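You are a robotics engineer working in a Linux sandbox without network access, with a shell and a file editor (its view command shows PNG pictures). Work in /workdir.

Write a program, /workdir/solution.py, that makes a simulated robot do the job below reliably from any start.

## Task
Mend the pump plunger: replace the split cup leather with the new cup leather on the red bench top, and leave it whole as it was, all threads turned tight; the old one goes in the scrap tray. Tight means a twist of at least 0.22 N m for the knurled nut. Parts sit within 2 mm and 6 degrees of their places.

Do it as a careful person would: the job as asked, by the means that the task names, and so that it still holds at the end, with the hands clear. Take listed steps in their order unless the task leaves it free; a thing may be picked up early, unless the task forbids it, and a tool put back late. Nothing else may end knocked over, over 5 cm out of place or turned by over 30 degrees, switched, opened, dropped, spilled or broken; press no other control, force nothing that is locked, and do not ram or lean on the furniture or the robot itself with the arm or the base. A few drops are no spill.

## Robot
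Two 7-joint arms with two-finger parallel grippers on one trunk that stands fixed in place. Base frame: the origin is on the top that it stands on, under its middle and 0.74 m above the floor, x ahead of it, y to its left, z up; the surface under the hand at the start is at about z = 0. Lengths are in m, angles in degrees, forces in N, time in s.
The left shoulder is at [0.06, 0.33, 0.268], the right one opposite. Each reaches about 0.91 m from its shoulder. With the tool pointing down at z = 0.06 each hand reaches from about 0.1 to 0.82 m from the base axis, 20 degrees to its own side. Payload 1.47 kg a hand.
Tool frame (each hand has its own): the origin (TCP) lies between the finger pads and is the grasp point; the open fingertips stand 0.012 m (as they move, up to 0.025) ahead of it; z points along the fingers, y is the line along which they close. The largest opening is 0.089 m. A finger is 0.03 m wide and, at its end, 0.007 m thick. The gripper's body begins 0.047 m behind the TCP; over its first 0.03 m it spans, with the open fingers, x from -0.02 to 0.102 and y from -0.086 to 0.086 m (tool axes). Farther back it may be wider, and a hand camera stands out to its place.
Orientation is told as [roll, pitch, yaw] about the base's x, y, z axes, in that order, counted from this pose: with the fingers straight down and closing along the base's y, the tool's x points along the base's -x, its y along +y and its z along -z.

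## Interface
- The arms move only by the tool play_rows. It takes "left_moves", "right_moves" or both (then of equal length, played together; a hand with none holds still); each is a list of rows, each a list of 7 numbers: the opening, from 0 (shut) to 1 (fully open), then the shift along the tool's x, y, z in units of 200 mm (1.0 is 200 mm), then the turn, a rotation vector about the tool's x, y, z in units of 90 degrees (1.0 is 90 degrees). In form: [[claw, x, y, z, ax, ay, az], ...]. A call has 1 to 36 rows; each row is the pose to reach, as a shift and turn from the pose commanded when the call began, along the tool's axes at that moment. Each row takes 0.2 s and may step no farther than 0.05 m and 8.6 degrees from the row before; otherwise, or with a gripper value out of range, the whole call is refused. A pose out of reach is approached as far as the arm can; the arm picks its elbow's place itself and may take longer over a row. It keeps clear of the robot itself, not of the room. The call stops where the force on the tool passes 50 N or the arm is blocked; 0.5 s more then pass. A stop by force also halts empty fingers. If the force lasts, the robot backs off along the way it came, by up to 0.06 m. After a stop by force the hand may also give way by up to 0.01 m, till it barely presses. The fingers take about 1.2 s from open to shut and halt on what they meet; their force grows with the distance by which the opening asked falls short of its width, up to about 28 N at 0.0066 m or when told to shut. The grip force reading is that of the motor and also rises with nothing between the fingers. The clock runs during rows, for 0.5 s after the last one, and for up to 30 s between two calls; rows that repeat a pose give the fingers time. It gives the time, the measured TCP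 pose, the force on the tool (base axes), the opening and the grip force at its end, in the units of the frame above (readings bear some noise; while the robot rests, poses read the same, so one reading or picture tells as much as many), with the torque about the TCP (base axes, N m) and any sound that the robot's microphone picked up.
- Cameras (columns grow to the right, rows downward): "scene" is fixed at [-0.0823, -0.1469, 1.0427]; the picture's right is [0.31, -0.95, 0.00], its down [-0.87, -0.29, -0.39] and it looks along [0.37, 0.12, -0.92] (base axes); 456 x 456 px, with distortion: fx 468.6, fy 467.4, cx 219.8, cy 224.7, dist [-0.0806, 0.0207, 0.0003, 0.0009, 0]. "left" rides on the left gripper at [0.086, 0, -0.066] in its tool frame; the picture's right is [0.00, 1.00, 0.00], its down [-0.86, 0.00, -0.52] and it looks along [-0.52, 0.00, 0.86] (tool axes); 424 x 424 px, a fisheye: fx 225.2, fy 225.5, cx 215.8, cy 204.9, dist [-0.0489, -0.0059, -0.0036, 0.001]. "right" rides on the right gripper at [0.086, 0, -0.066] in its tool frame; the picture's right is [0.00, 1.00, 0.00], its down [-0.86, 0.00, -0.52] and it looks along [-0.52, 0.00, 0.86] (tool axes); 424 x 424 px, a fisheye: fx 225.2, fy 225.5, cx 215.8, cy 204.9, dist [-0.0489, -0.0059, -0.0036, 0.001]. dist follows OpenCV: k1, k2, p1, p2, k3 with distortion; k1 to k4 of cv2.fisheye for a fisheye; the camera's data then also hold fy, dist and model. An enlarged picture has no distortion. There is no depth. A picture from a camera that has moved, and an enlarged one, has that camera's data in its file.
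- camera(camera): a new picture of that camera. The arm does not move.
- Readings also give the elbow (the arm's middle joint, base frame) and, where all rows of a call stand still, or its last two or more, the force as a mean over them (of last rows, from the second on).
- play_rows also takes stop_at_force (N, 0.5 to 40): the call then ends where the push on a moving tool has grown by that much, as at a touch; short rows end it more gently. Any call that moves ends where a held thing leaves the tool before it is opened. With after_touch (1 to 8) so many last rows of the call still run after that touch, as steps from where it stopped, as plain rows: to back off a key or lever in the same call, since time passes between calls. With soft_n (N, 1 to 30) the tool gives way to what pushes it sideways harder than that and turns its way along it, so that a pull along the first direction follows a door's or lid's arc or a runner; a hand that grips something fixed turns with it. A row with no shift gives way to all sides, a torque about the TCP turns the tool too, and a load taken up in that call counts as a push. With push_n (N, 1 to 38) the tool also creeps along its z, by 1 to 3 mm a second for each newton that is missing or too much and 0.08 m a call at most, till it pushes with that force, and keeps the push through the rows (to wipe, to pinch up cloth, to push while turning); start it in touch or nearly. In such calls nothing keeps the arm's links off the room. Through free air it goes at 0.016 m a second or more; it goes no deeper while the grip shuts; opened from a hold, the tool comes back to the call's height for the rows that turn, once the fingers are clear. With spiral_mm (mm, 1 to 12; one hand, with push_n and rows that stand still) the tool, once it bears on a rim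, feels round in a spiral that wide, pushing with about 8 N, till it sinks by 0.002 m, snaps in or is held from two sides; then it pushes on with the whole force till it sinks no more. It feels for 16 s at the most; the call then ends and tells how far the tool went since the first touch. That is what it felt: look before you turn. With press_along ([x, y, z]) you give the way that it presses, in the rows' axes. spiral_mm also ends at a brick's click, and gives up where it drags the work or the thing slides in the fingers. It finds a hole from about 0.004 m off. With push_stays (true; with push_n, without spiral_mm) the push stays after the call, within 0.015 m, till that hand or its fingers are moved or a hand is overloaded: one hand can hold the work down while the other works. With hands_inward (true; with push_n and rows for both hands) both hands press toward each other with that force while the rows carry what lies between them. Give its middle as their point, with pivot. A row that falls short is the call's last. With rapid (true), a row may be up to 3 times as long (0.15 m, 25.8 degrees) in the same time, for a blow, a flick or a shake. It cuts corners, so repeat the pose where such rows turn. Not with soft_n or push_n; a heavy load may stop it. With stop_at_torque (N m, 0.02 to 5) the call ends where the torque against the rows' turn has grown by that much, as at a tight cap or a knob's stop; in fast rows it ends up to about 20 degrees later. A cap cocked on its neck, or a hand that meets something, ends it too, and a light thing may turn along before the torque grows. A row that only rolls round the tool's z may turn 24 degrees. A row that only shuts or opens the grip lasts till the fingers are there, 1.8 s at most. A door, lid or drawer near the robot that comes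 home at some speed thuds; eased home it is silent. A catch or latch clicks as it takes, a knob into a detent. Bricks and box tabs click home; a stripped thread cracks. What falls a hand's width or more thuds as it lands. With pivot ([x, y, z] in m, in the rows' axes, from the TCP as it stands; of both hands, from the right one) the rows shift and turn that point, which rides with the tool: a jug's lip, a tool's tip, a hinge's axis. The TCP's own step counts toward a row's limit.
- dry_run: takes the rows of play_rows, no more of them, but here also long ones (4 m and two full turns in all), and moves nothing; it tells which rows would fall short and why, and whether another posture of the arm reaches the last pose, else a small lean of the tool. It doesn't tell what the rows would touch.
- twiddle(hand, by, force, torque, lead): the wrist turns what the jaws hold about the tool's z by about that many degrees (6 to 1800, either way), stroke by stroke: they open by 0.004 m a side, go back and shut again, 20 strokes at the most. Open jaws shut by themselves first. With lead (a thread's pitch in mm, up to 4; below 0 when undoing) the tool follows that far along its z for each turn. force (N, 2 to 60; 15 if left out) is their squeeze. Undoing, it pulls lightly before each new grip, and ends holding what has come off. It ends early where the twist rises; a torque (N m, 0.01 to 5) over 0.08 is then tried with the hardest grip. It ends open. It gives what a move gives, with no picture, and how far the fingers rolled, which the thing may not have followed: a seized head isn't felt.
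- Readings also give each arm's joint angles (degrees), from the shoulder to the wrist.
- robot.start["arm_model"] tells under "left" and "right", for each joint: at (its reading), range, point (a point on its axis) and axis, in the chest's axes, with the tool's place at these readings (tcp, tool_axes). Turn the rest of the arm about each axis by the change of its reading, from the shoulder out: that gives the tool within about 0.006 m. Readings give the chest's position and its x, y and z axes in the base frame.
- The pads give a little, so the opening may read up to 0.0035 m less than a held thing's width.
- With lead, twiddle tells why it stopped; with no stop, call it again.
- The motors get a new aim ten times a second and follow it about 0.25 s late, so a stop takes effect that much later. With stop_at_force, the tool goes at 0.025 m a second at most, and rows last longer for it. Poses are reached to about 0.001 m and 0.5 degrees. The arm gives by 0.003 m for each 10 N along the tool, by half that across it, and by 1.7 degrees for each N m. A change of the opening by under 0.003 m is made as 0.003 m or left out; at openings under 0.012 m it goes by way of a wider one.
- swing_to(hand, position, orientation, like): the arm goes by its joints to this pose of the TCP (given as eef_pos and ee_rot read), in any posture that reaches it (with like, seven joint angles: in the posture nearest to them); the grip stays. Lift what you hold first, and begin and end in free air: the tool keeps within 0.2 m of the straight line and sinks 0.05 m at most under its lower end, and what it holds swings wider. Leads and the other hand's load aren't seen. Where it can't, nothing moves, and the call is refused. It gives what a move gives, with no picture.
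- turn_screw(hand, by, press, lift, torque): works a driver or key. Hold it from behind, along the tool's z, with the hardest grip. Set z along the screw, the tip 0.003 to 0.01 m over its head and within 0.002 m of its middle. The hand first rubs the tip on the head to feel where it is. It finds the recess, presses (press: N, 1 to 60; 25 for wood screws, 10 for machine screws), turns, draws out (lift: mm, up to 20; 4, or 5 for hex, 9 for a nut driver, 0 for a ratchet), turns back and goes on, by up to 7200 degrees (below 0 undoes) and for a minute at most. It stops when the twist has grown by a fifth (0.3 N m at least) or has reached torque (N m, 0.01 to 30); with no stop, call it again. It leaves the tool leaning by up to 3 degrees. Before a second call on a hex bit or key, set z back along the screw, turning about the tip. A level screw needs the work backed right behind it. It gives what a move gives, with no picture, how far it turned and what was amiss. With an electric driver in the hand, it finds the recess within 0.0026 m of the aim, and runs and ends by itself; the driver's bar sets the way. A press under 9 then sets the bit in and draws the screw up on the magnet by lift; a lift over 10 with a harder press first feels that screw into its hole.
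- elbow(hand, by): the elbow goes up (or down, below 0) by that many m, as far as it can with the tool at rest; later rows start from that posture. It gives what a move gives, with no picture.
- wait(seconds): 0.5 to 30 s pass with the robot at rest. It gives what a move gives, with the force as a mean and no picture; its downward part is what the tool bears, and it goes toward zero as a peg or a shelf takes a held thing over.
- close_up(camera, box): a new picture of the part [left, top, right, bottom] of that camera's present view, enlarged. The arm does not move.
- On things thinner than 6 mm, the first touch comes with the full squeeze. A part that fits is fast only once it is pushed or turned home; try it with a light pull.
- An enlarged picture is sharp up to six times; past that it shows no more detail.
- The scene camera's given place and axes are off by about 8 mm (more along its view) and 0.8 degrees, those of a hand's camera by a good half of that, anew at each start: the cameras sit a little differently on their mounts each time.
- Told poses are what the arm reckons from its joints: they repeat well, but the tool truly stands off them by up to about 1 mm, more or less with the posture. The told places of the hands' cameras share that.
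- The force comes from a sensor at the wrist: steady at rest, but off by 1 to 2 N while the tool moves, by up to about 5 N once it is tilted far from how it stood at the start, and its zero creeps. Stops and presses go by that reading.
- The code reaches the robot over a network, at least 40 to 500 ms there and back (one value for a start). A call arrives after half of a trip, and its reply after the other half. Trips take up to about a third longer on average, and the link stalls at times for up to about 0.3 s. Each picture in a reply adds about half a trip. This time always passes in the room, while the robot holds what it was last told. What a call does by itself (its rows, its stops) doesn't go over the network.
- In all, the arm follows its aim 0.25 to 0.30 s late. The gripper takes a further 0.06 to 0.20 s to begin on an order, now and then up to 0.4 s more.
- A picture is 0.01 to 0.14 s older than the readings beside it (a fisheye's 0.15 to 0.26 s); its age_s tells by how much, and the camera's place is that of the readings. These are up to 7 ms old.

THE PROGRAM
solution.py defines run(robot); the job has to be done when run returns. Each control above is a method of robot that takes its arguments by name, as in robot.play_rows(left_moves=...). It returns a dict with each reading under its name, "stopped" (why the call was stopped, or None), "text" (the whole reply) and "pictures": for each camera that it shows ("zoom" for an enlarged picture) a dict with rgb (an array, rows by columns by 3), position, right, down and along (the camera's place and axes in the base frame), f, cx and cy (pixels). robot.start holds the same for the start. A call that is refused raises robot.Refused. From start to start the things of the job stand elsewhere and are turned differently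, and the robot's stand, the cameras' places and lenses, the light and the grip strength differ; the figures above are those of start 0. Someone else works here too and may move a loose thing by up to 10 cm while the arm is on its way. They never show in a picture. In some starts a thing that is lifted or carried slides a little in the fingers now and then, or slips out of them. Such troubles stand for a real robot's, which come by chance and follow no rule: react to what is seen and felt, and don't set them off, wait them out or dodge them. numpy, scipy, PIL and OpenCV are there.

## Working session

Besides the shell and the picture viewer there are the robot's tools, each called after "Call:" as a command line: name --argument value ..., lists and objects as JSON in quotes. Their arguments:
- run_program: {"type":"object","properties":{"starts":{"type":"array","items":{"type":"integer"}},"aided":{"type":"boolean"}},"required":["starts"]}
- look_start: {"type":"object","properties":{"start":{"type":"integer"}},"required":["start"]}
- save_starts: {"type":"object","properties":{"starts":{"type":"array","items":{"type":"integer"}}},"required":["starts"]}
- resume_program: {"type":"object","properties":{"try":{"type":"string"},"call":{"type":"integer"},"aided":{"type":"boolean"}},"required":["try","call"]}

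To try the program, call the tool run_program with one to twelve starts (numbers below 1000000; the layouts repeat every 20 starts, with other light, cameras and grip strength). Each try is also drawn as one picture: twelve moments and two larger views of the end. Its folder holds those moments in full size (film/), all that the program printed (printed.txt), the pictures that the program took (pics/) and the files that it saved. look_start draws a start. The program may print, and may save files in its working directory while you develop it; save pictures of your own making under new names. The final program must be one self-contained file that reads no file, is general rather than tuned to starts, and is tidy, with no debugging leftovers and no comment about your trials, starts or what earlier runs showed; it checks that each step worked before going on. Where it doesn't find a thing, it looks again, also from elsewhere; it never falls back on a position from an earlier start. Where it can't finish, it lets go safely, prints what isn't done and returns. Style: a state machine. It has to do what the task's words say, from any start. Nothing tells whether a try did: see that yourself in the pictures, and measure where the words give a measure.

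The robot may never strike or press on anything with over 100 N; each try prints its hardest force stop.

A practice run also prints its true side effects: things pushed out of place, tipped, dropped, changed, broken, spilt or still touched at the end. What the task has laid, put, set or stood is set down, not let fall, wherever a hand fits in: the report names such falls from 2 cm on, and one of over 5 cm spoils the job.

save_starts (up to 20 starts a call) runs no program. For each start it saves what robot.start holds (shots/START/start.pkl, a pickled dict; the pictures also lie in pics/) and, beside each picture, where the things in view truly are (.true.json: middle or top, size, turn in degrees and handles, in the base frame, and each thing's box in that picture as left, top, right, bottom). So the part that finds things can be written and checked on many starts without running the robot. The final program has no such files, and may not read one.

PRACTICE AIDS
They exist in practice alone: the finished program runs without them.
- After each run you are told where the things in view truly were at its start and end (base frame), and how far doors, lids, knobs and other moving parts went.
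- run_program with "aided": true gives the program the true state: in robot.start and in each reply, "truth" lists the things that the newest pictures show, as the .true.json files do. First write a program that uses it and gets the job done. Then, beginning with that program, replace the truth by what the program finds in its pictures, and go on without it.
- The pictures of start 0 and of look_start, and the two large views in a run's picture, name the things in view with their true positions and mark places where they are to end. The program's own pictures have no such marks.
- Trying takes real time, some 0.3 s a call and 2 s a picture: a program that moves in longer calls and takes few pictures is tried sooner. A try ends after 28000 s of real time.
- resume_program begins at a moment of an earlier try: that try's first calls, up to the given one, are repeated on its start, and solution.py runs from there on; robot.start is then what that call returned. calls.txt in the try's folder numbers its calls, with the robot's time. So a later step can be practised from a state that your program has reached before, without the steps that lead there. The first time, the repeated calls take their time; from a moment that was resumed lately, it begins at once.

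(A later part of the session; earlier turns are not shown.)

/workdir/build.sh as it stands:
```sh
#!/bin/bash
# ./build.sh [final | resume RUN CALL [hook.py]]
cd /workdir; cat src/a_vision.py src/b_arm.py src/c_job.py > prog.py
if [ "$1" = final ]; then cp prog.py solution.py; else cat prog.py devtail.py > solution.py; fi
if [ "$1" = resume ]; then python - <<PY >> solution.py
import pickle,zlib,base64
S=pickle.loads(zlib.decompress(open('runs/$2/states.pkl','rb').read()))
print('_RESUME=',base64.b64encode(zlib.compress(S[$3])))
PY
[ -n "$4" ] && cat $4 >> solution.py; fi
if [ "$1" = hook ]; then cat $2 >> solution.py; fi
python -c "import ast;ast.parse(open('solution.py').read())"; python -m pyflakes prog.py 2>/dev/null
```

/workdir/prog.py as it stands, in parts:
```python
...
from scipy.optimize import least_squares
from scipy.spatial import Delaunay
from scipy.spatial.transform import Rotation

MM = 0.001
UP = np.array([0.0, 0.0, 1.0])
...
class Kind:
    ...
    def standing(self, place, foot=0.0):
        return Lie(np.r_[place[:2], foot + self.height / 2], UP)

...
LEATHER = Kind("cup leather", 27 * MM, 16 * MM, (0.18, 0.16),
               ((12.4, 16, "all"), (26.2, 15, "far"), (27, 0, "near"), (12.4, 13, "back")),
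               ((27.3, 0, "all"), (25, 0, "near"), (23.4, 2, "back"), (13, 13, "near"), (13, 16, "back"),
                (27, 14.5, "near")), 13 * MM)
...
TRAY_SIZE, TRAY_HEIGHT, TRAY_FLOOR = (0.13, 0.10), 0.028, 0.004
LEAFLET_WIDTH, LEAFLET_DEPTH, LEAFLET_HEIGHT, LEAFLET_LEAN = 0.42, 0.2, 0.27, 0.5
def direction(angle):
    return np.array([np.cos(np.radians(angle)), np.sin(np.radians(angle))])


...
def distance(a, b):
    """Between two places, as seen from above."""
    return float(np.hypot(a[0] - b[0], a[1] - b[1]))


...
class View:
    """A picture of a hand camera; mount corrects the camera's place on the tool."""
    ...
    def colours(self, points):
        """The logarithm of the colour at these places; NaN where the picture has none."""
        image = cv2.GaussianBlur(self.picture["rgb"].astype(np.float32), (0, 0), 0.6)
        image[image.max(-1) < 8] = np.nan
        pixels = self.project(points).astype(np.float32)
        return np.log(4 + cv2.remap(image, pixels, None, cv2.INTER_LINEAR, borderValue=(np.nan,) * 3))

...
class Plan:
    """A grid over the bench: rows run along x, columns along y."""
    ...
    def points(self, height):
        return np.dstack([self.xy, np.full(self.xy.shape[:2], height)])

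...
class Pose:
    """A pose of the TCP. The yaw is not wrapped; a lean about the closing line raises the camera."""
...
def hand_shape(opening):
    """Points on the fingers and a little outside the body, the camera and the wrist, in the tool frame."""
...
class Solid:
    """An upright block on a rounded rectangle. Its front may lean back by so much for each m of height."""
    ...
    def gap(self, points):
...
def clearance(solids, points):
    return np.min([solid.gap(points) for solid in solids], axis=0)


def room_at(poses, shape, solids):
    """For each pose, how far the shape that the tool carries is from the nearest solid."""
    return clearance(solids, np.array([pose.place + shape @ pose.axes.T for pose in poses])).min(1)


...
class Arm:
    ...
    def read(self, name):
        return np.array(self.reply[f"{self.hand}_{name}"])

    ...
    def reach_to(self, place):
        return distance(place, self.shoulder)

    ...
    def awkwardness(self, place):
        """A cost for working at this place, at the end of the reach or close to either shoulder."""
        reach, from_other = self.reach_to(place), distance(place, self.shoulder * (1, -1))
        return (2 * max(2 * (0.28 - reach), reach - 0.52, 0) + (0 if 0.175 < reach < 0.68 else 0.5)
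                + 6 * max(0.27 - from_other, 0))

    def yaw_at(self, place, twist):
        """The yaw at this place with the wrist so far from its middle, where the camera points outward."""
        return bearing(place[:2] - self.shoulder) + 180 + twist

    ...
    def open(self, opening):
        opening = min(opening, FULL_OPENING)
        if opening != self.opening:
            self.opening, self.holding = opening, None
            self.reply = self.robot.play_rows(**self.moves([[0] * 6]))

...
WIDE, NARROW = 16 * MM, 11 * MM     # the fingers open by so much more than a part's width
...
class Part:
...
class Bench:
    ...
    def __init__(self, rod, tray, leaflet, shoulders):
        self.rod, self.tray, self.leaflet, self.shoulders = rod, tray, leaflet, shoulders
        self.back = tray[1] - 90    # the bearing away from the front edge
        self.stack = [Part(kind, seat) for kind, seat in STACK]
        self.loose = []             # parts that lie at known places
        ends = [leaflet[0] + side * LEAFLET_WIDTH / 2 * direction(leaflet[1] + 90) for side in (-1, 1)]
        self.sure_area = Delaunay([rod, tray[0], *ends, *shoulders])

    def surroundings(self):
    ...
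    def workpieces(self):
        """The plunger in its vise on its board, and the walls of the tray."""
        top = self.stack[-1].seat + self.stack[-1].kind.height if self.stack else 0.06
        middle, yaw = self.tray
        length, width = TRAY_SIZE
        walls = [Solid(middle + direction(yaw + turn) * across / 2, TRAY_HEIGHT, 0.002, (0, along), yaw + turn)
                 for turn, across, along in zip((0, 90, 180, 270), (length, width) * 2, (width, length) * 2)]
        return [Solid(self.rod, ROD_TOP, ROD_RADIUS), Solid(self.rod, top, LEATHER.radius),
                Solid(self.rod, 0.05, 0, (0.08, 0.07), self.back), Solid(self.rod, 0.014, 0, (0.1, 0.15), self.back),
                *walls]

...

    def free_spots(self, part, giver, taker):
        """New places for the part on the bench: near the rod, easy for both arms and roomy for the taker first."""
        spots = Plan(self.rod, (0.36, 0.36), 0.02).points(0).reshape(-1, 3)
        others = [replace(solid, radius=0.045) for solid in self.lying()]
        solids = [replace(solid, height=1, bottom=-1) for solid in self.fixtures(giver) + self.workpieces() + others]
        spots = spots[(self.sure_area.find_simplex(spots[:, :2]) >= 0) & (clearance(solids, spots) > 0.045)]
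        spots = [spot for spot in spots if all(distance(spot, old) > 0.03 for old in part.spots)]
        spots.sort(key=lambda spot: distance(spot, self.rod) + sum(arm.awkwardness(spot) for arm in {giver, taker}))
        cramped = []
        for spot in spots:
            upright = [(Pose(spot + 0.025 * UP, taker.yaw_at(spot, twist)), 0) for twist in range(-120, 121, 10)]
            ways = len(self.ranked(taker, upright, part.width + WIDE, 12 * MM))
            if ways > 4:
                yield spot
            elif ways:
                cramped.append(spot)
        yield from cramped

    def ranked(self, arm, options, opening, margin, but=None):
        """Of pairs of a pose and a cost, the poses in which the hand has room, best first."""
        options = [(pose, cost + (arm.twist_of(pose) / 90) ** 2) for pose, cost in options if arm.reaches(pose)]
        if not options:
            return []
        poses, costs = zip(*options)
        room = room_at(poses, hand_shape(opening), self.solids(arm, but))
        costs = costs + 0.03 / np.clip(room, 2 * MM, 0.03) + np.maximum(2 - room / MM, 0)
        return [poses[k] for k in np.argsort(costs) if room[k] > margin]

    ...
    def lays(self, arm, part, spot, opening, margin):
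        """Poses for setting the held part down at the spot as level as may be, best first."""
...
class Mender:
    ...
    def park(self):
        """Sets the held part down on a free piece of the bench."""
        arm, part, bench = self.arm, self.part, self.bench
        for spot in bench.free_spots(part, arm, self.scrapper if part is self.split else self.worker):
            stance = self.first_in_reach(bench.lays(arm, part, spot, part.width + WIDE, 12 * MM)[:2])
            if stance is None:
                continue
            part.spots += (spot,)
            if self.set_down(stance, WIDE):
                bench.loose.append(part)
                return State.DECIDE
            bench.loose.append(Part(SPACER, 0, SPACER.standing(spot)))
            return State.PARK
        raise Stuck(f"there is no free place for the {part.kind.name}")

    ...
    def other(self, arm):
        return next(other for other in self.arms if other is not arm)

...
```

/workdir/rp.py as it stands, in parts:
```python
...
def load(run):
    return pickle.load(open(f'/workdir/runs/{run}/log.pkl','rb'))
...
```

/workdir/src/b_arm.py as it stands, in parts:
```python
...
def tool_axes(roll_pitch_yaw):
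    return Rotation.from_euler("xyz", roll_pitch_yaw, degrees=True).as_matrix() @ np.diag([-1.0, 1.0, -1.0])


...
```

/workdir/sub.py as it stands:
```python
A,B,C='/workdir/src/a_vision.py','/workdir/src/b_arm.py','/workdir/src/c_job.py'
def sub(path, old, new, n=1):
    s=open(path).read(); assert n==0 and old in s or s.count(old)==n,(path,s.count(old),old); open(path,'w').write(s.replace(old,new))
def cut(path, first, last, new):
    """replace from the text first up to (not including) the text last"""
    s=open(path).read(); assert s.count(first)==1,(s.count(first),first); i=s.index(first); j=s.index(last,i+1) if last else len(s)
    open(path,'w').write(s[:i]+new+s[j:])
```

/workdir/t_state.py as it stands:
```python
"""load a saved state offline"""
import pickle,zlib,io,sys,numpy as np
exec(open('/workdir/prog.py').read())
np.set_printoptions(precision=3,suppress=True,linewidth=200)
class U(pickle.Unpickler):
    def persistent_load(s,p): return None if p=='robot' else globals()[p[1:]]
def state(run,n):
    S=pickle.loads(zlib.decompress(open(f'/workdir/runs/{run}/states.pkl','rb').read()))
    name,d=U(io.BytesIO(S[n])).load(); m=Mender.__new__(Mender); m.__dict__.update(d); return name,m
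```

```bash
cd /workdir; cat > tmp/e1.py <<'E'
from sub import *
cut(C,'''    def free_spots(self, part, giver, taker):''','''    def ranked(''','''    def free_spots(self, part, giver, taker):
        """Places for the part on the bench, best first: near the rod, easy for both arms, with room for the
        taker's upright hand, apart from the other parts and not where it has been parked before."""
        solids, hand = self.solids(taker), hand_shape(part.width + WIDE)

        def cost(spot):
            upright = [Pose(spot + 0.025 * UP, taker.yaw_at(spot, twist)) for twist in range(-120, 121, 15)]
            room = np.minimum(np.sort(room_at(upright, hand, solids))[-4:], 0.015).mean()
            return (distance(spot, self.rod) + sum(arm.awkwardness(spot) for arm in {giver, taker})
                    + 40 * (0.015 - room)
                    + sum(10 * max(0.09 - distance(spot, other.lie.middle), 0) for other in self.loose)
                    + sum(distance(spot, old) < 0.03 for old in part.spots))

        spots = Plan(self.rod, (0.36, 0.36), 0.02).points(0).reshape(-1, 3)
        free = clearance([replace(solid, height=1, bottom=-1) for solid in self.solids(giver)], spots) > 0.045
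        return sorted(spots[free & (self.sure_area.find_simplex(spots[:, :2]) >= 0)], key=cost)

''')
sub(C,"bench.lays(arm, part, spot, part.width + WIDE, 12 * MM)[:2]","bench.lays(arm, part, spot, part.width + WIDE, 6 * MM)[:4]")
E
PYTHONPATH=. python tmp/e1.py; ./build.sh; awk 'length>120' prog.py
cat > tmp/g.py <<'E'
import time,glob
exec(open('/workdir/t_state.py').read())
seen=set()
for f in sorted(glob.glob('runs/0[12]*/states.pkl'))[::-1]:
    run=f.split('/')[1]; lay=int(run.split('start')[1])%20
    if lay in seen: continue
    try:
        n=[int(l.split()[-1]) for l in open(f.replace('states.pkl','log.txt')) if l.startswith('PARK')][0]
        name,m=state(run,n); b=m.bench; arm=m.arm; out=[]; t=time.time(); b.sure_area
    except Exception as e: continue
    seen.add(lay)
    for p in [m.part]+b.stack[:0:-1]+[Part(LEATHER,0),Part(LEATHER,0)]:
        t=time.process_time()
        S=b.free_spots(p,arm,m.worker); t=time.process_time()-t
        if not S: out.append(None); continue
        s=S[0]
        ways=len(b.ranked(arm,[(Pose(s+0.025*UP,arm.yaw_at(s,tw)),0) for tw in range(-120,121,10)],p.width+WIDE,12*MM))
        d=min([distance(s,o.lie.middle) for o in b.loose]+[0.99])
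        p.lie=p.kind.standing(s); b.loose.append(p); out.append(f"({s[0]:.2f},{s[1]:.2f}) w{ways} r{arm.reach_to(s):.2f} d{d*100:.0f}")
    print(lay,arm.hand,b.rod,' | '.join(map(str,out)),len(S),round(t,1))
E
python tmp/g.py
```

```text
11 right [0.22 0.05] (0.34,0.11) w12 r0.52 d24 | (0.28,0.17) w10 r0.55 d8 | (0.12,-0.09) w5 r0.25 d30 | (0.38,0.19) w6 r0.61 d9 | (0.32,0.25) w25 r0.64 d8 | (0.10,0.11) w4 r0.44 d19 | (0.32,-0.03) w0 r0.40 d14 50 0.2
10 left [0.22 0.05] (0.32,-0.01) w7 r0.43 d24 | (0.30,0.17) w5 r0.29 d10 | (0.34,-0.11) w25 r0.52 d10 | (0.12,-0.07) w4 r0.40 d21 | (0.28,0.27) w17 r0.23 d9 | (0.12,0.15) w6 r0.19 d11 | (0.34,-0.19) w14 r0.59 d8 29 0.1
9 right [ 0.261 -0.092] (0.30,-0.25) w7 r0.25 d36 | (0.18,0.01) w5 r0.36 d8 | (0.14,-0.13) w5 r0.21 d15 | (0.22,-0.21) w9 r0.20 d9 | (0.24,0.05) w0 r0.42 d7 | (0.40,-0.21) w0 r0.36 d11 | (0.12,-0.05) w0 r0.28 d8 48 0.2
8 left [0.22 0.05] (0.32,0.05) w8 r0.38 d11 | (0.32,-0.05) w20 r0.46 d10 | (0.36,0.21) w14 r0.32 d9 | (0.34,0.31) w25 r0.28 d10 | (0.36,-0.13) w17 r0.55 d9 | (0.12,-0.07) w4 r0.40 d20 | (0.28,0.25) w19 r0.23 d8 93 0.3
7 right [0.221 0.001] (0.24,0.12) w6 r0.49 d14 | (0.32,-0.10) w14 r0.35 d23 | (0.34,0.10) w6 r0.51 d10 | (0.30,0.20) w25 r0.58 d10 | (0.12,-0.10) w5 r0.24 d17 | (0.34,-0.02) w0 r0.42 d8 | (0.16,0.14) w7 r0.48 d8 84 0.3
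6 right [ 0.27 -0.1 ] (0.31,0.02) w7 r0.43 d11 | (0.15,-0.00) w7 r0.34 d13 | (0.35,0.10) w17 r0.52 d9 | (0.29,0.18) w25 r0.56 d10 | (0.13,0.08) w9 r0.42 d8 | (0.17,-0.12) w4 r0.24 d12 | (0.39,0.18) w14 r0.61 d9 84 0.3
5 left [0.261 0.092] (0.40,0.11) w11 r0.40 d10 | (0.28,-0.07) w5 r0.46 d22 | (0.48,0.15) w16 r0.46 d9 | (0.30,0.25) w21 r0.25 d9 | (0.28,-0.17) w15 r0.54 d10 | (0.56,0.19) w21 r0.52 d9 | (0.20,-0.13) w6 r0.48 d9 86 0.3
4 left [0.262 0.092] (0.38,0.17) w11 r0.36 d10 | (0.26,-0.09) w8 r0.46 d29 | (0.38,0.27) w25 r0.33 d9 | (0.46,0.23) w13 r0.41 d9 | (0.14,0.13) w5 r0.21 d18 | (0.20,0.21) w16 r0.18 d10 | (0.20,-0.15) w17 r0.50 d8 38 0.1
3 left [ 0.17 -0.  ] (0.27,-0.00) w8 r0.39 d16 | (0.27,-0.10) w11 r0.48 d10 | (0.29,0.10) w23 r0.33 d10 | (0.31,0.20) w25 r0.28 d10 | (0.29,-0.18) w8 r0.56 d8 | (0.37,0.26) w14 r0.32 d8 | (0.09,0.14) w4 r0.19 d10 59 0.2
2 left [0.402 0.233] (0.52,0.29) w12 r0.46 d25 | (0.30,-0.05) w7 r0.45 d31 | (0.18,-0.01) w11 r0.36 d13 | (0.22,-0.09) w25 r0.45 d9 | (0.12,0.07) w6 r0.26 d10 | (0.20,0.17) w9 r0.21 d11 | (0.12,-0.09) w8 r0.42 d10 51 0.2
1 left [0.332 0.163] (0.41,0.26) w10 r0.36 d9 | (0.33,0.00) w8 r0.43 d27 | (0.49,0.30) w13 r0.43 d9 | (0.27,-0.08) w25 r0.46 d10 | (0.27,0.26) w6 r0.22 d11 | (0.15,0.12) w11 r0.23 d18 | (0.19,-0.12) w12 r0.47 d9 92 0.3
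0 right [ 0.22 -0.05] (0.22,0.07) w6 r0.43 d14 | (0.32,0.05) w11 r0.46 d10 | (0.26,0.15) w25 r0.52 d9 | (0.36,0.13) w4 r0.55 d9 | (0.32,-0.15) w0 r0.32 d20 | (0.32,0.23) w25 r0.62 d10 | (0.12,-0.15) w6 r0.19 d20 74 0.3
18 left [0.22 0.1 ] (0.32,0.02) w10 r0.40 d26 | (0.32,0.20) w9 r0.29 d11 | (0.34,0.30) w15 r0.28 d10 | (0.12,-0.08) w6 r0.41 d22 | (0.34,0.40) w25 r0.29 d10 | (0.34,0.10) w2 r0.36 d8 | (0.10,0.14) w3 r0.19 d17 67 0.2
17 right [ 0.22  -0.051] (0.22,0.07) w6 r0.43 d16 | (0.32,-0.15) w13 r0.32 d9 | (0.32,0.05) w9 r0.46 d10 | (0.26,0.15) w25 r0.52 d9 | (0.36,-0.23) w16 r0.32 d9 | (0.12,0.07) w4 r0.40 d10 | (0.34,0.19) w7 r0.59 d9 83 0.3
14 right [ 0.27 -0.1 ] (0.37,-0.10) w8 r0.39 d27 | (0.23,0.02) w7 r0.39 d13 | (0.33,0.02) w10 r0.44 d10 | (0.39,-0.20) w23 r0.35 d10 | (0.15,0.06) w10 r0.40 d9 | (0.33,0.10) w11 r0.51 d8 | (0.17,-0.12) w4 r0.24 d15 110 0.4
13 left [0.22 0.05] (0.32,0.05) w8 r0.38 d20 | (0.32,-0.05) w15 r0.46 d10 | (0.32,0.15) w15 r0.32 d10 | (0.40,0.01) w13 r0.47 d9 | (0.34,0.25) w16 r0.29 d10 | (0.12,-0.07) w4 r0.40 d20 | (0.34,0.35) w11 r0.28 d10 87 0.3
12 right [ 0.319 -0.15 ] (0.22,-0.09) w6 r0.29 d9 | (0.36,-0.03) w7 r0.42 d12 | (0.44,-0.25) w11 r0.39 d23 | (0.32,0.05) w25 r0.46 d9 | (0.14,-0.05) w7 r0.29 d9 | (0.44,-0.35) w9 r0.38 d10 | (0.16,0.05) w10 r0.39 d10 144 0.5
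```

```bash
cd /workdir; cat > tmp/g.py <<'E'
import time,glob
exec(open('/workdir/t_state.py').read())
import pickle
ims=[]
for run in ('029_start2009','029_start2011','029_start2003','029_start2002'):
    st,L,F=pickle.load(open(f'runs/{run}/log.pkl','rb'))
    n=[int(l.split()[-1]) for l in open(f'runs/{run}/log.txt') if l.startswith('PARK')][0]
    name,m=state(run,n); b=m.bench
    plan=Plan((0.25,0),(0.5,0.6),0.002); acc=[]
    last={}
    for nm,kw,r in L[:8]:
        if 'left_eef_pos' in r: last=r
        if nm=='camera':
            h=kw['camera']; v=View(r['pictures'][h],np.array(last[h+'_eef_pos']),tool_axes(last[h+'_ee_rot']),np.zeros(6))
            acc.append(np.exp(v.colours(plan.points(0)))-4)
    left=(plan.xy[...,1]>0)[...,None]
    im=np.nan_to_num(np.where(left,acc[0],acc[1])).clip(0,255).astype(np.uint8)
    ins=(b.sure_area.find_simplex(plan.xy)>=0).astype(np.uint8); im[cv2.morphologyEx(ins,cv2.MORPH_GRADIENT,np.ones((2,2)))>0]=(0,0,255)
    for s in b.free_spots(m.part,m.arm,m.arm):
        i,j=((s[:2]-plan.xy[0,0])/0.002).astype(int); im[i-1:i+1,j-1:j+1]=(0,255,0)
    ims.append(im[::-1,::-1])
cv2.imwrite('tmp/a.png',np.vstack([np.hstack(ims[:2]),np.hstack(ims[2:])])[...,::-1])
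E
python tmp/g.py 2>&1 | tail -3
```

```text
(no output)
```

View /workdir/tmp/a.png

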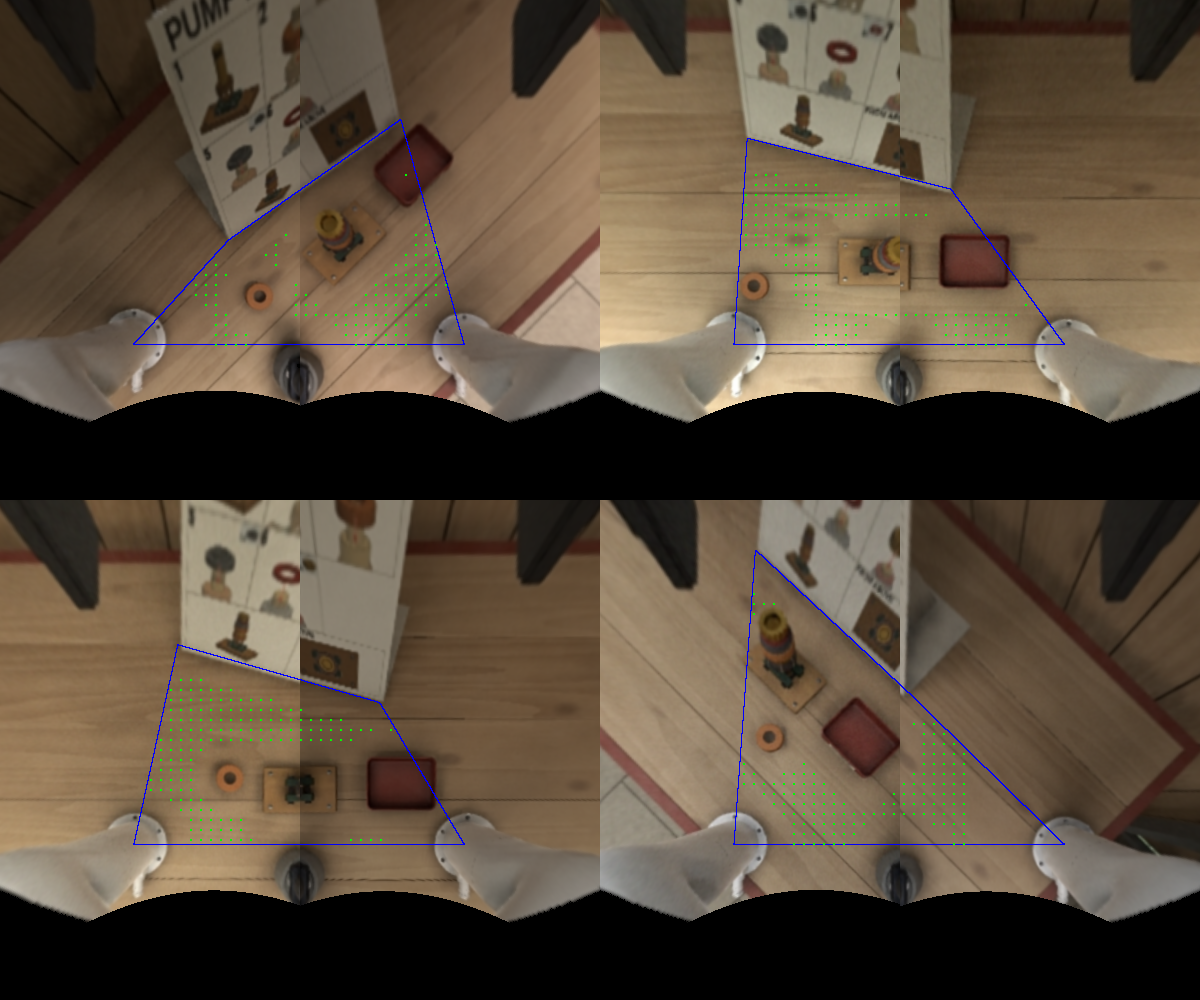

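```bash
cd /workdir; cat > tmp/e1.py <<'E'
from sub import *
sub(A,"from scipy.spatial import Delaunay\n","")
sub(C,'''        ends = [leaflet[0] + side * LEAFLET_WIDTH / 2 * direction(leaflet[1] + 90) for side in (-1, 1)]
        self.sure_area = Delaunay([rod, tray[0], *ends, *shoulders])
''','''
    def sure_area(self):
        """A rectangle that is bench top throughout, since it only spans things that stand on the bench."""
        foot, yaw = self.leaflet
        ends = [foot + side * LEAFLET_WIDTH / 2 * direction(yaw + 90) for side in (-1, 1)]
        axes = np.array([direction(self.back), direction(self.back + 90)])
        things = np.array([self.rod, self.tray[0], *ends, *self.shoulders]) @ axes.T
        return Solid((things.min(0) + things.max(0)) / 2 @ axes, 1, 0, np.ptp(things, axis=0), self.back)

    def tray_block(self):
        middle, yaw = self.tray
        return Solid(middle, TRAY_HEIGHT + 0.02, 0, TRAY_SIZE, yaw)
''')
sub(C,'''        middle, yaw = self.tray
        return Solid(middle, TRAY_HEIGHT + 5 * MM, 0, np.subtract(TRAY_SIZE, 0.03), yaw).gap(lie.middle) < 0
''','''        return self.tray_block().gap(lie.middle) < -0.015
''')
sub(C,'''        free = clearance([replace(solid, height=1, bottom=-1) for solid in self.solids(giver)], spots) > 0.045
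        return sorted(spots[free & (self.sure_area.find_simplex(spots[:, :2]) >= 0)], key=cost)
''','''        taken = [replace(solid, height=1, bottom=-1) for solid in (*self.solids(giver), self.tray_block())]
        return sorted(spots[(clearance(taken, spots) > 0.045) & (self.sure_area().gap(spots) < -0.02)], key=cost)
''')
E
PYTHONPATH=. python tmp/e1.py; ./build.sh; awk 'length>120' prog.py
cat > tmp/g.py <<'E'
import time,glob,pickle
exec(open('/workdir/t_state.py').read())
seen={}
for f in sorted(glob.glob('runs/0[12]*/states.pkl'))[::-1]:
    run=f.split('/')[1]; lay=int(run.split('start')[1])%20
    if lay in seen: continue
    try:
        n=[int(l.split()[-1]) for l in open(f.replace('states.pkl','log.txt')) if l.startswith('PARK')][0]
        name,m=state(run,n); b=m.bench; arm=m.arm; out=[]; t=time.time(); del b.__dict__['sure_area']
    except Exception as e: continue
    st,L,F=pickle.load(open(f'runs/{run}/log.pkl','rb'))
    plan=Plan((0.25,0),(0.45,0.6),0.004); acc=[]
    for nm,kw,r in L[:8]:
        if 'left_eef_pos' in r: last=r
        if nm=='camera':
            h=kw['camera']; v=View(r['pictures'][h],np.array(last[h+'_eef_pos']),tool_axes(last[h+'_ee_rot']),np.zeros(6))
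            acc.append(np.exp(v.colours(plan.points(0)))-4)
    im=np.nan_to_num(np.where((plan.xy[...,1]>0)[...,None],acc[0],acc[1])).clip(0,255).astype(np.uint8)
    ins=(b.sure_area().gap(plan.points(0))<-0.02).astype(np.uint8); im[cv2.morphologyEx(ins,cv2.MORPH_GRADIENT,np.ones((2,2)))>0]=(0,0,255)
    for k,p in enumerate([m.part]+b.stack[:0:-1]+[Part(LEATHER,0),Part(LEATHER,0)]):
        t=time.process_time()
        S=b.free_spots(p,arm,m.worker); t=time.process_time()-t
        s=S[0]
        i,j=((s[:2]-plan.xy[0,0])/0.004).astype(int); cv2.circle(im,(j,i),6,(0,255,0) if k<5 else (255,255,0),1)
        ways=len(b.ranked(arm,[(Pose(s+0.025*UP,arm.yaw_at(s,tw)),0) for tw in range(-120,121,10)],p.width+WIDE,12*MM))
        d=min([distance(s,o.lie.middle) for o in b.loose]+[0.99])
        p.lie=p.kind.standing(s); b.loose.append(p); out.append(f"w{ways} r{arm.reach_to(s):.2f} d{d*100:.0f}")
    print(lay,arm.hand,b.rod,' | '.join(map(str,out)),len(S),round(t,1))
    im=np.ascontiguousarray(im[::-1,::-1]); cv2.putText(im,f'{lay} {arm.hand}',(5,215),0,0.5,(255,255,255)); seen[lay]=im
ims=[seen[k] for k in sorted(seen)]; ims+=[ims[0]*0]*(20-len(ims))
cv2.imwrite('tmp/a.png',np.vstack([np.hstack(ims[i:i+4]) for i in range(0,20,4)])[...,::-1])
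E
python tmp/g.py 2>&1 | tail -22
```

```text
11 right [0.22 0.05] w12 r0.52 d24 | w10 r0.55 d8 | w18 r0.30 d32 | w5 r0.25 d25 | w6 r0.39 d10 | w6 r0.61 d9 | w25 r0.32 d8 107 0.4
10 left [0.22 0.05] w7 r0.43 d24 | w5 r0.29 d10 | w25 r0.52 d10 | w4 r0.40 d21 | w6 r0.24 d12 | w25 r0.61 d10 | w6 r0.19 d11 75 0.3
9 right [ 0.261 -0.092] w7 r0.28 d42 | w5 r0.36 d8 | w9 r0.22 d10 | w6 r0.27 d30 | w5 r0.21 d15 | w8 r0.47 d22 | w25 r0.24 d9 143 0.5
8 left [0.22 0.05] w8 r0.38 d11 | w20 r0.46 d10 | w14 r0.32 d9 | w25 r0.28 d10 | w17 r0.55 d9 | w4 r0.40 d20 | w19 r0.23 d8 133 0.4
7 right [0.221 0.001] w6 r0.49 d14 | w14 r0.35 d23 | w6 r0.51 d10 | w15 r0.31 d10 | w25 r0.28 d10 | w25 r0.58 d10 | w4 r0.24 d17 103 0.4
6 right [ 0.27 -0.1 ] w7 r0.43 d11 | w7 r0.34 d13 | w6 r0.34 d29 | w17 r0.52 d9 | w21 r0.41 d9 | w25 r0.56 d10 | w9 r0.42 d8 113 0.4
5 left [0.261 0.092] w11 r0.40 d10 | w5 r0.46 d22 | w25 r0.28 d9 | w16 r0.46 d9 | w25 r0.41 d9 | w25 r0.36 d9 | w25 r0.29 d10 294 1.0
4 left [0.262 0.092] w11 r0.36 d10 | w8 r0.46 d29 | w25 r0.33 d9 | w13 r0.41 d9 | w25 r0.28 d9 | w25 r0.40 d10 | w13 r0.48 d9 199 0.7
3 left [ 0.17 -0.  ] w8 r0.39 d16 | w11 r0.48 d10 | w23 r0.33 d10 | w25 r0.28 d10 | w25 r0.29 d9 | w7 r0.56 d8 | w5 r0.37 d8 88 0.3
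2 left [0.402 0.233] w8 r0.28 d10 | w10 r0.42 d14 | w25 r0.35 d10 | w25 r0.29 d9 | w14 r0.50 d8 | w7 r0.45 d31 | w25 r0.36 d9 173 0.6
1 left [0.332 0.163] w10 r0.36 d9 | w8 r0.43 d27 | w13 r0.43 d9 | w25 r0.38 d10 | w25 r0.46 d10 | w25 r0.29 d9 | w25 r0.29 d9 224 0.8
0 right [ 0.22 -0.05] w6 r0.43 d14 | w11 r0.46 d10 | w25 r0.52 d9 | w11 r0.32 d28 | w25 r0.34 d9 | w4 r0.55 d9 | w25 r0.62 d10 99 0.3
18 left [0.22 0.1 ] w10 r0.40 d26 | w9 r0.29 d11 | w8 r0.48 d10 | w14 r0.50 d10 | w15 r0.28 d10 | w6 r0.41 d22 | w25 r0.29 d10 181 0.6
17 right [ 0.22  -0.051] w6 r0.43 d16 | w13 r0.32 d9 | w9 r0.46 d10 | w25 r0.52 d9 | w25 r0.29 d10 | w4 r0.40 d10 | w12 r0.36 d9 105 0.3
14 right [ 0.27 -0.1 ] w8 r0.39 d27 | w7 r0.39 d13 | w10 r0.44 d10 | w23 r0.35 d10 | w10 r0.40 d9 | w8 r0.33 d10 | w7 r0.42 d9 125 0.4
13 left [0.22 0.05] w8 r0.38 d20 | w15 r0.46 d10 | w15 r0.32 d10 | w13 r0.47 d9 | w16 r0.29 d10 | w25 r0.54 d9 | w4 r0.40 d20 181 0.6
12 right [ 0.319 -0.15 ] w6 r0.29 d9 | w7 r0.42 d12 | w11 r0.39 d23 | w25 r0.46 d9 | w7 r0.29 d9 | w10 r0.52 d10 | w9 r0.38 d10 226 0.8
```

View /workdir/tmp/a.png

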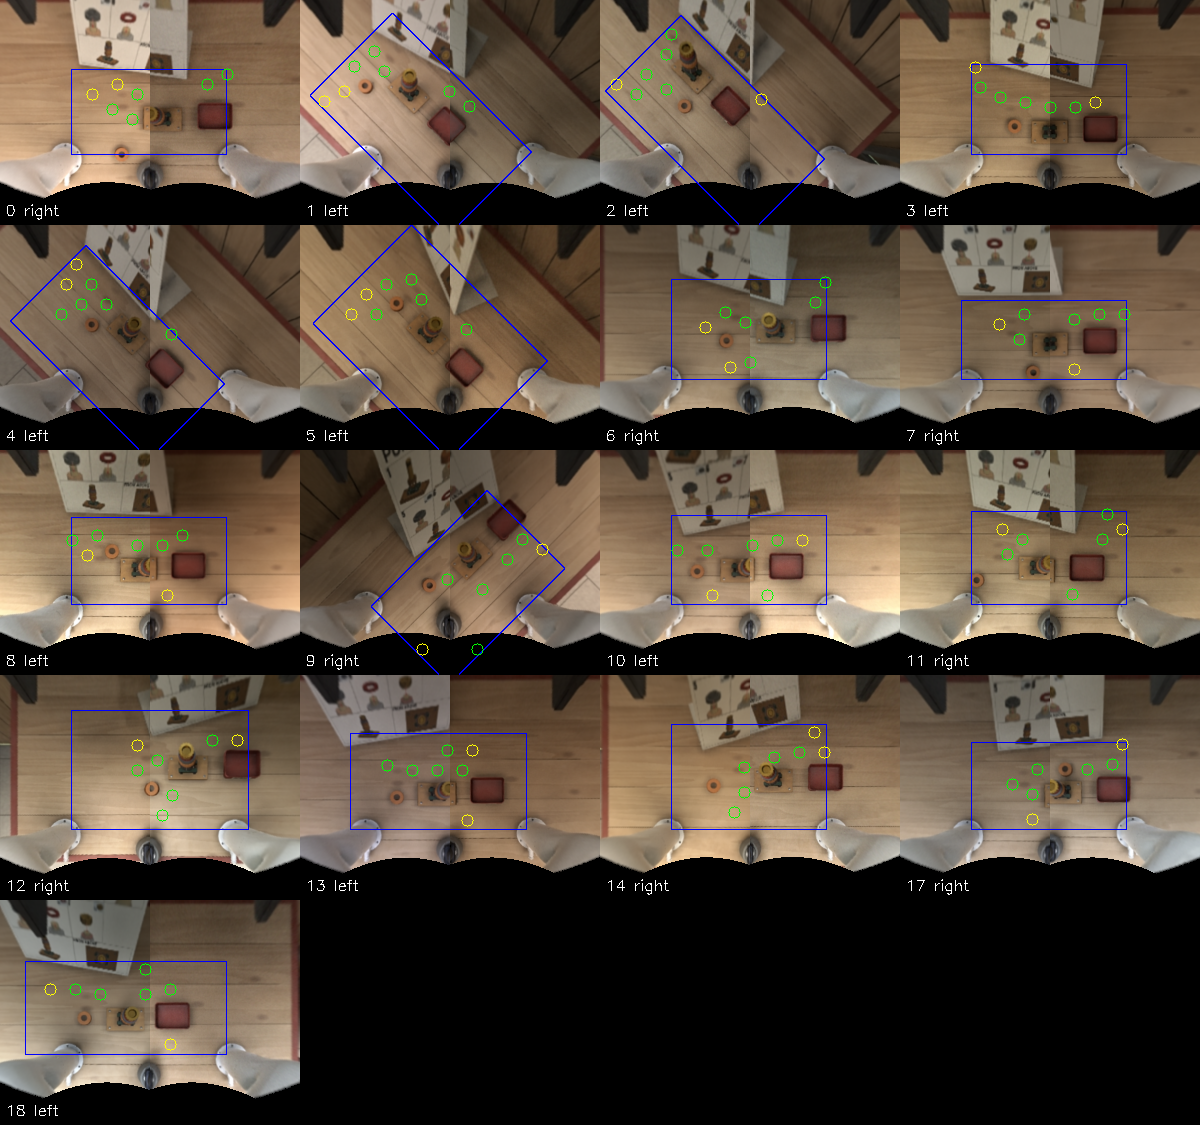

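```bash
cd /workdir; cat > tmp/e1.py <<'E'
from sub import *
cut(C,'''    def free_spots(self, part, giver, taker):''','''    def ranked(''','''    def free_spots(self, part, giver, taker):
        """Places for the part on the bench ahead, best first: near the rod, easy for both arms, with room for the
        taker's upright hand, apart from other things and not where it has been parked before."""
        solids, fixtures, hand = self.solids(taker), self.fixtures(taker), hand_shape(part.width + WIDE)

        def cost(spot):
            upright = [Pose(spot + 0.025 * UP, taker.yaw_at(spot, twist)) for twist in range(-120, 121, 15)]
            room = np.minimum(np.sort(room_at(upright, hand, solids))[-4:], 0.015).mean()
            return (distance(spot, self.rod) + sum(arm.awkwardness(spot) for arm in {giver, taker})
                    + 40 * (0.015 - room) + 2 * max(0.12 - clearance(fixtures, spot), 0)
                    + sum(10 * max(0.09 - distance(spot, other.lie.middle), 0) for other in self.loose)
                    + sum(distance(spot, old) < 0.03 for old in part.spots))

        spots = Plan((0.36, self.rod[1]), (0.28, 0.4), 0.02).points(0).reshape(-1, 3)
        taken = [replace(solid, height=1, bottom=-1) for solid in (*self.solids(giver), self.tray_block())]
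        return sorted(spots[(clearance(taken, spots) > 0.045) & (self.sure_area().gap(spots) < -0.02)], key=cost)

''')
E
PYTHONPATH=. python tmp/e1.py; ./build.sh; awk 'length>120' prog.py; python tmp/g.py 2>&1 | tail -22
```

```text
11 right [0.22 0.05] w10 r0.55 d16 | w11 r0.52 d8 | w23 r0.30 d34 | w15 r0.39 d10 | w5 r0.25 d26 | w25 r0.64 d9 | w6 r0.61 d8 80 0.3
10 left [0.22 0.05] w11 r0.44 d26 | w5 r0.29 d10 | w25 r0.54 d10 | w4 r0.40 d20 | w6 r0.19 d11 | w5 r0.24 d12 | w25 r0.63 d10 78 0.3
9 right [ 0.261 -0.092] w7 r0.28 d42 | w3 r0.36 d8 | w9 r0.22 d10 | w5 r0.21 d15 | w25 r0.24 d9 | w25 r0.20 d11 | w0 r0.42 d7 68 0.2
8 left [0.22 0.05] w9 r0.38 d11 | w25 r0.46 d10 | w23 r0.30 d9 | w17 r0.56 d10 | w4 r0.40 d20 | w25 r0.24 d9 | w17 r0.20 d10 127 0.5
7 right [0.221 0.001] w6 r0.49 d14 | w11 r0.35 d23 | w19 r0.31 d10 | w6 r0.51 d10 | w25 r0.28 d10 | w25 r0.58 d10 | w3 r0.24 d17 94 0.3
6 right [ 0.27 -0.1 ] w6 r0.41 d9 | w15 r0.37 d9 | w19 r0.34 d32 | w25 r0.52 d9 | w4 r0.23 d14 | w6 r0.48 d8 | w12 r0.44 d9 136 0.4
5 left [0.261 0.092] w7 r0.46 d33 | w25 r0.28 d9 | w9 r0.40 d10 | w25 r0.44 d10 | w25 r0.38 d10 | w25 r0.32 d9 | w25 r0.48 d10 233 0.8
4 left [0.262 0.092] w23 r0.35 d9 | w6 r0.47 d34 | w25 r0.32 d10 | w25 r0.28 d9 | w25 r0.42 d10 | w25 r0.39 d9 | w25 r0.30 d10 140 0.5
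3 left [ 0.17 -0.  ] w13 r0.35 d12 | w25 r0.28 d9 | w12 r0.47 d14 | w25 r0.28 d9 | w6 r0.56 d10 | w17 r0.34 d10 | w6 r0.19 d9 84 0.3
2 left [0.402 0.233] w8 r0.28 d10 | w8 r0.42 d14 | w25 r0.35 d10 | w25 r0.29 d9 | w25 r0.36 d9 | w15 r0.42 d31 | w13 r0.50 d8 160 0.6
1 left [0.332 0.163] w18 r0.37 d10 | w25 r0.38 d9 | w13 r0.45 d38 | w25 r0.29 d9 | w11 r0.42 d13 | w25 r0.28 d10 | w8 r0.23 d21 164 0.6
0 right [ 0.22 -0.05] w6 r0.43 d14 | w25 r0.52 d9 | w8 r0.46 d10 | w7 r0.29 d30 | w25 r0.34 d8 | w13 r0.56 d8 | w6 r0.19 d24 92 0.3
18 left [0.22 0.1 ] w18 r0.42 d28 | w9 r0.29 d11 | w15 r0.51 d10 | w25 r0.52 d10 | w15 r0.28 d10 | w25 r0.28 d14 | w6 r0.41 d22 201 0.7
17 right [ 0.22  -0.051] w6 r0.43 d16 | w13 r0.32 d9 | w9 r0.46 d10 | w25 r0.52 d9 | w25 r0.28 d14 | w4 r0.40 d10 | w6 r0.19 d20 110 0.4
14 right [ 0.27 -0.1 ] w8 r0.38 d13 | w9 r0.44 d10 | w14 r0.36 d19 | w25 r0.35 d10 | w8 r0.40 d9 | w2 r0.42 d10 | w18 r0.42 d9 139 0.5
13 left [0.22 0.05] w8 r0.38 d20 | w15 r0.46 d10 | w12 r0.29 d10 | w25 r0.55 d9 | w15 r0.48 d9 | w15 r0.29 d9 | w8 r0.38 d9 185 0.6
12 right [ 0.319 -0.15 ] w5 r0.29 d9 | w23 r0.43 d10 | w25 r0.47 d9 | w4 r0.37 d23 | w21 r0.42 d10 | w10 r0.38 d12 | w18 r0.52 d10 269 1.0
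```

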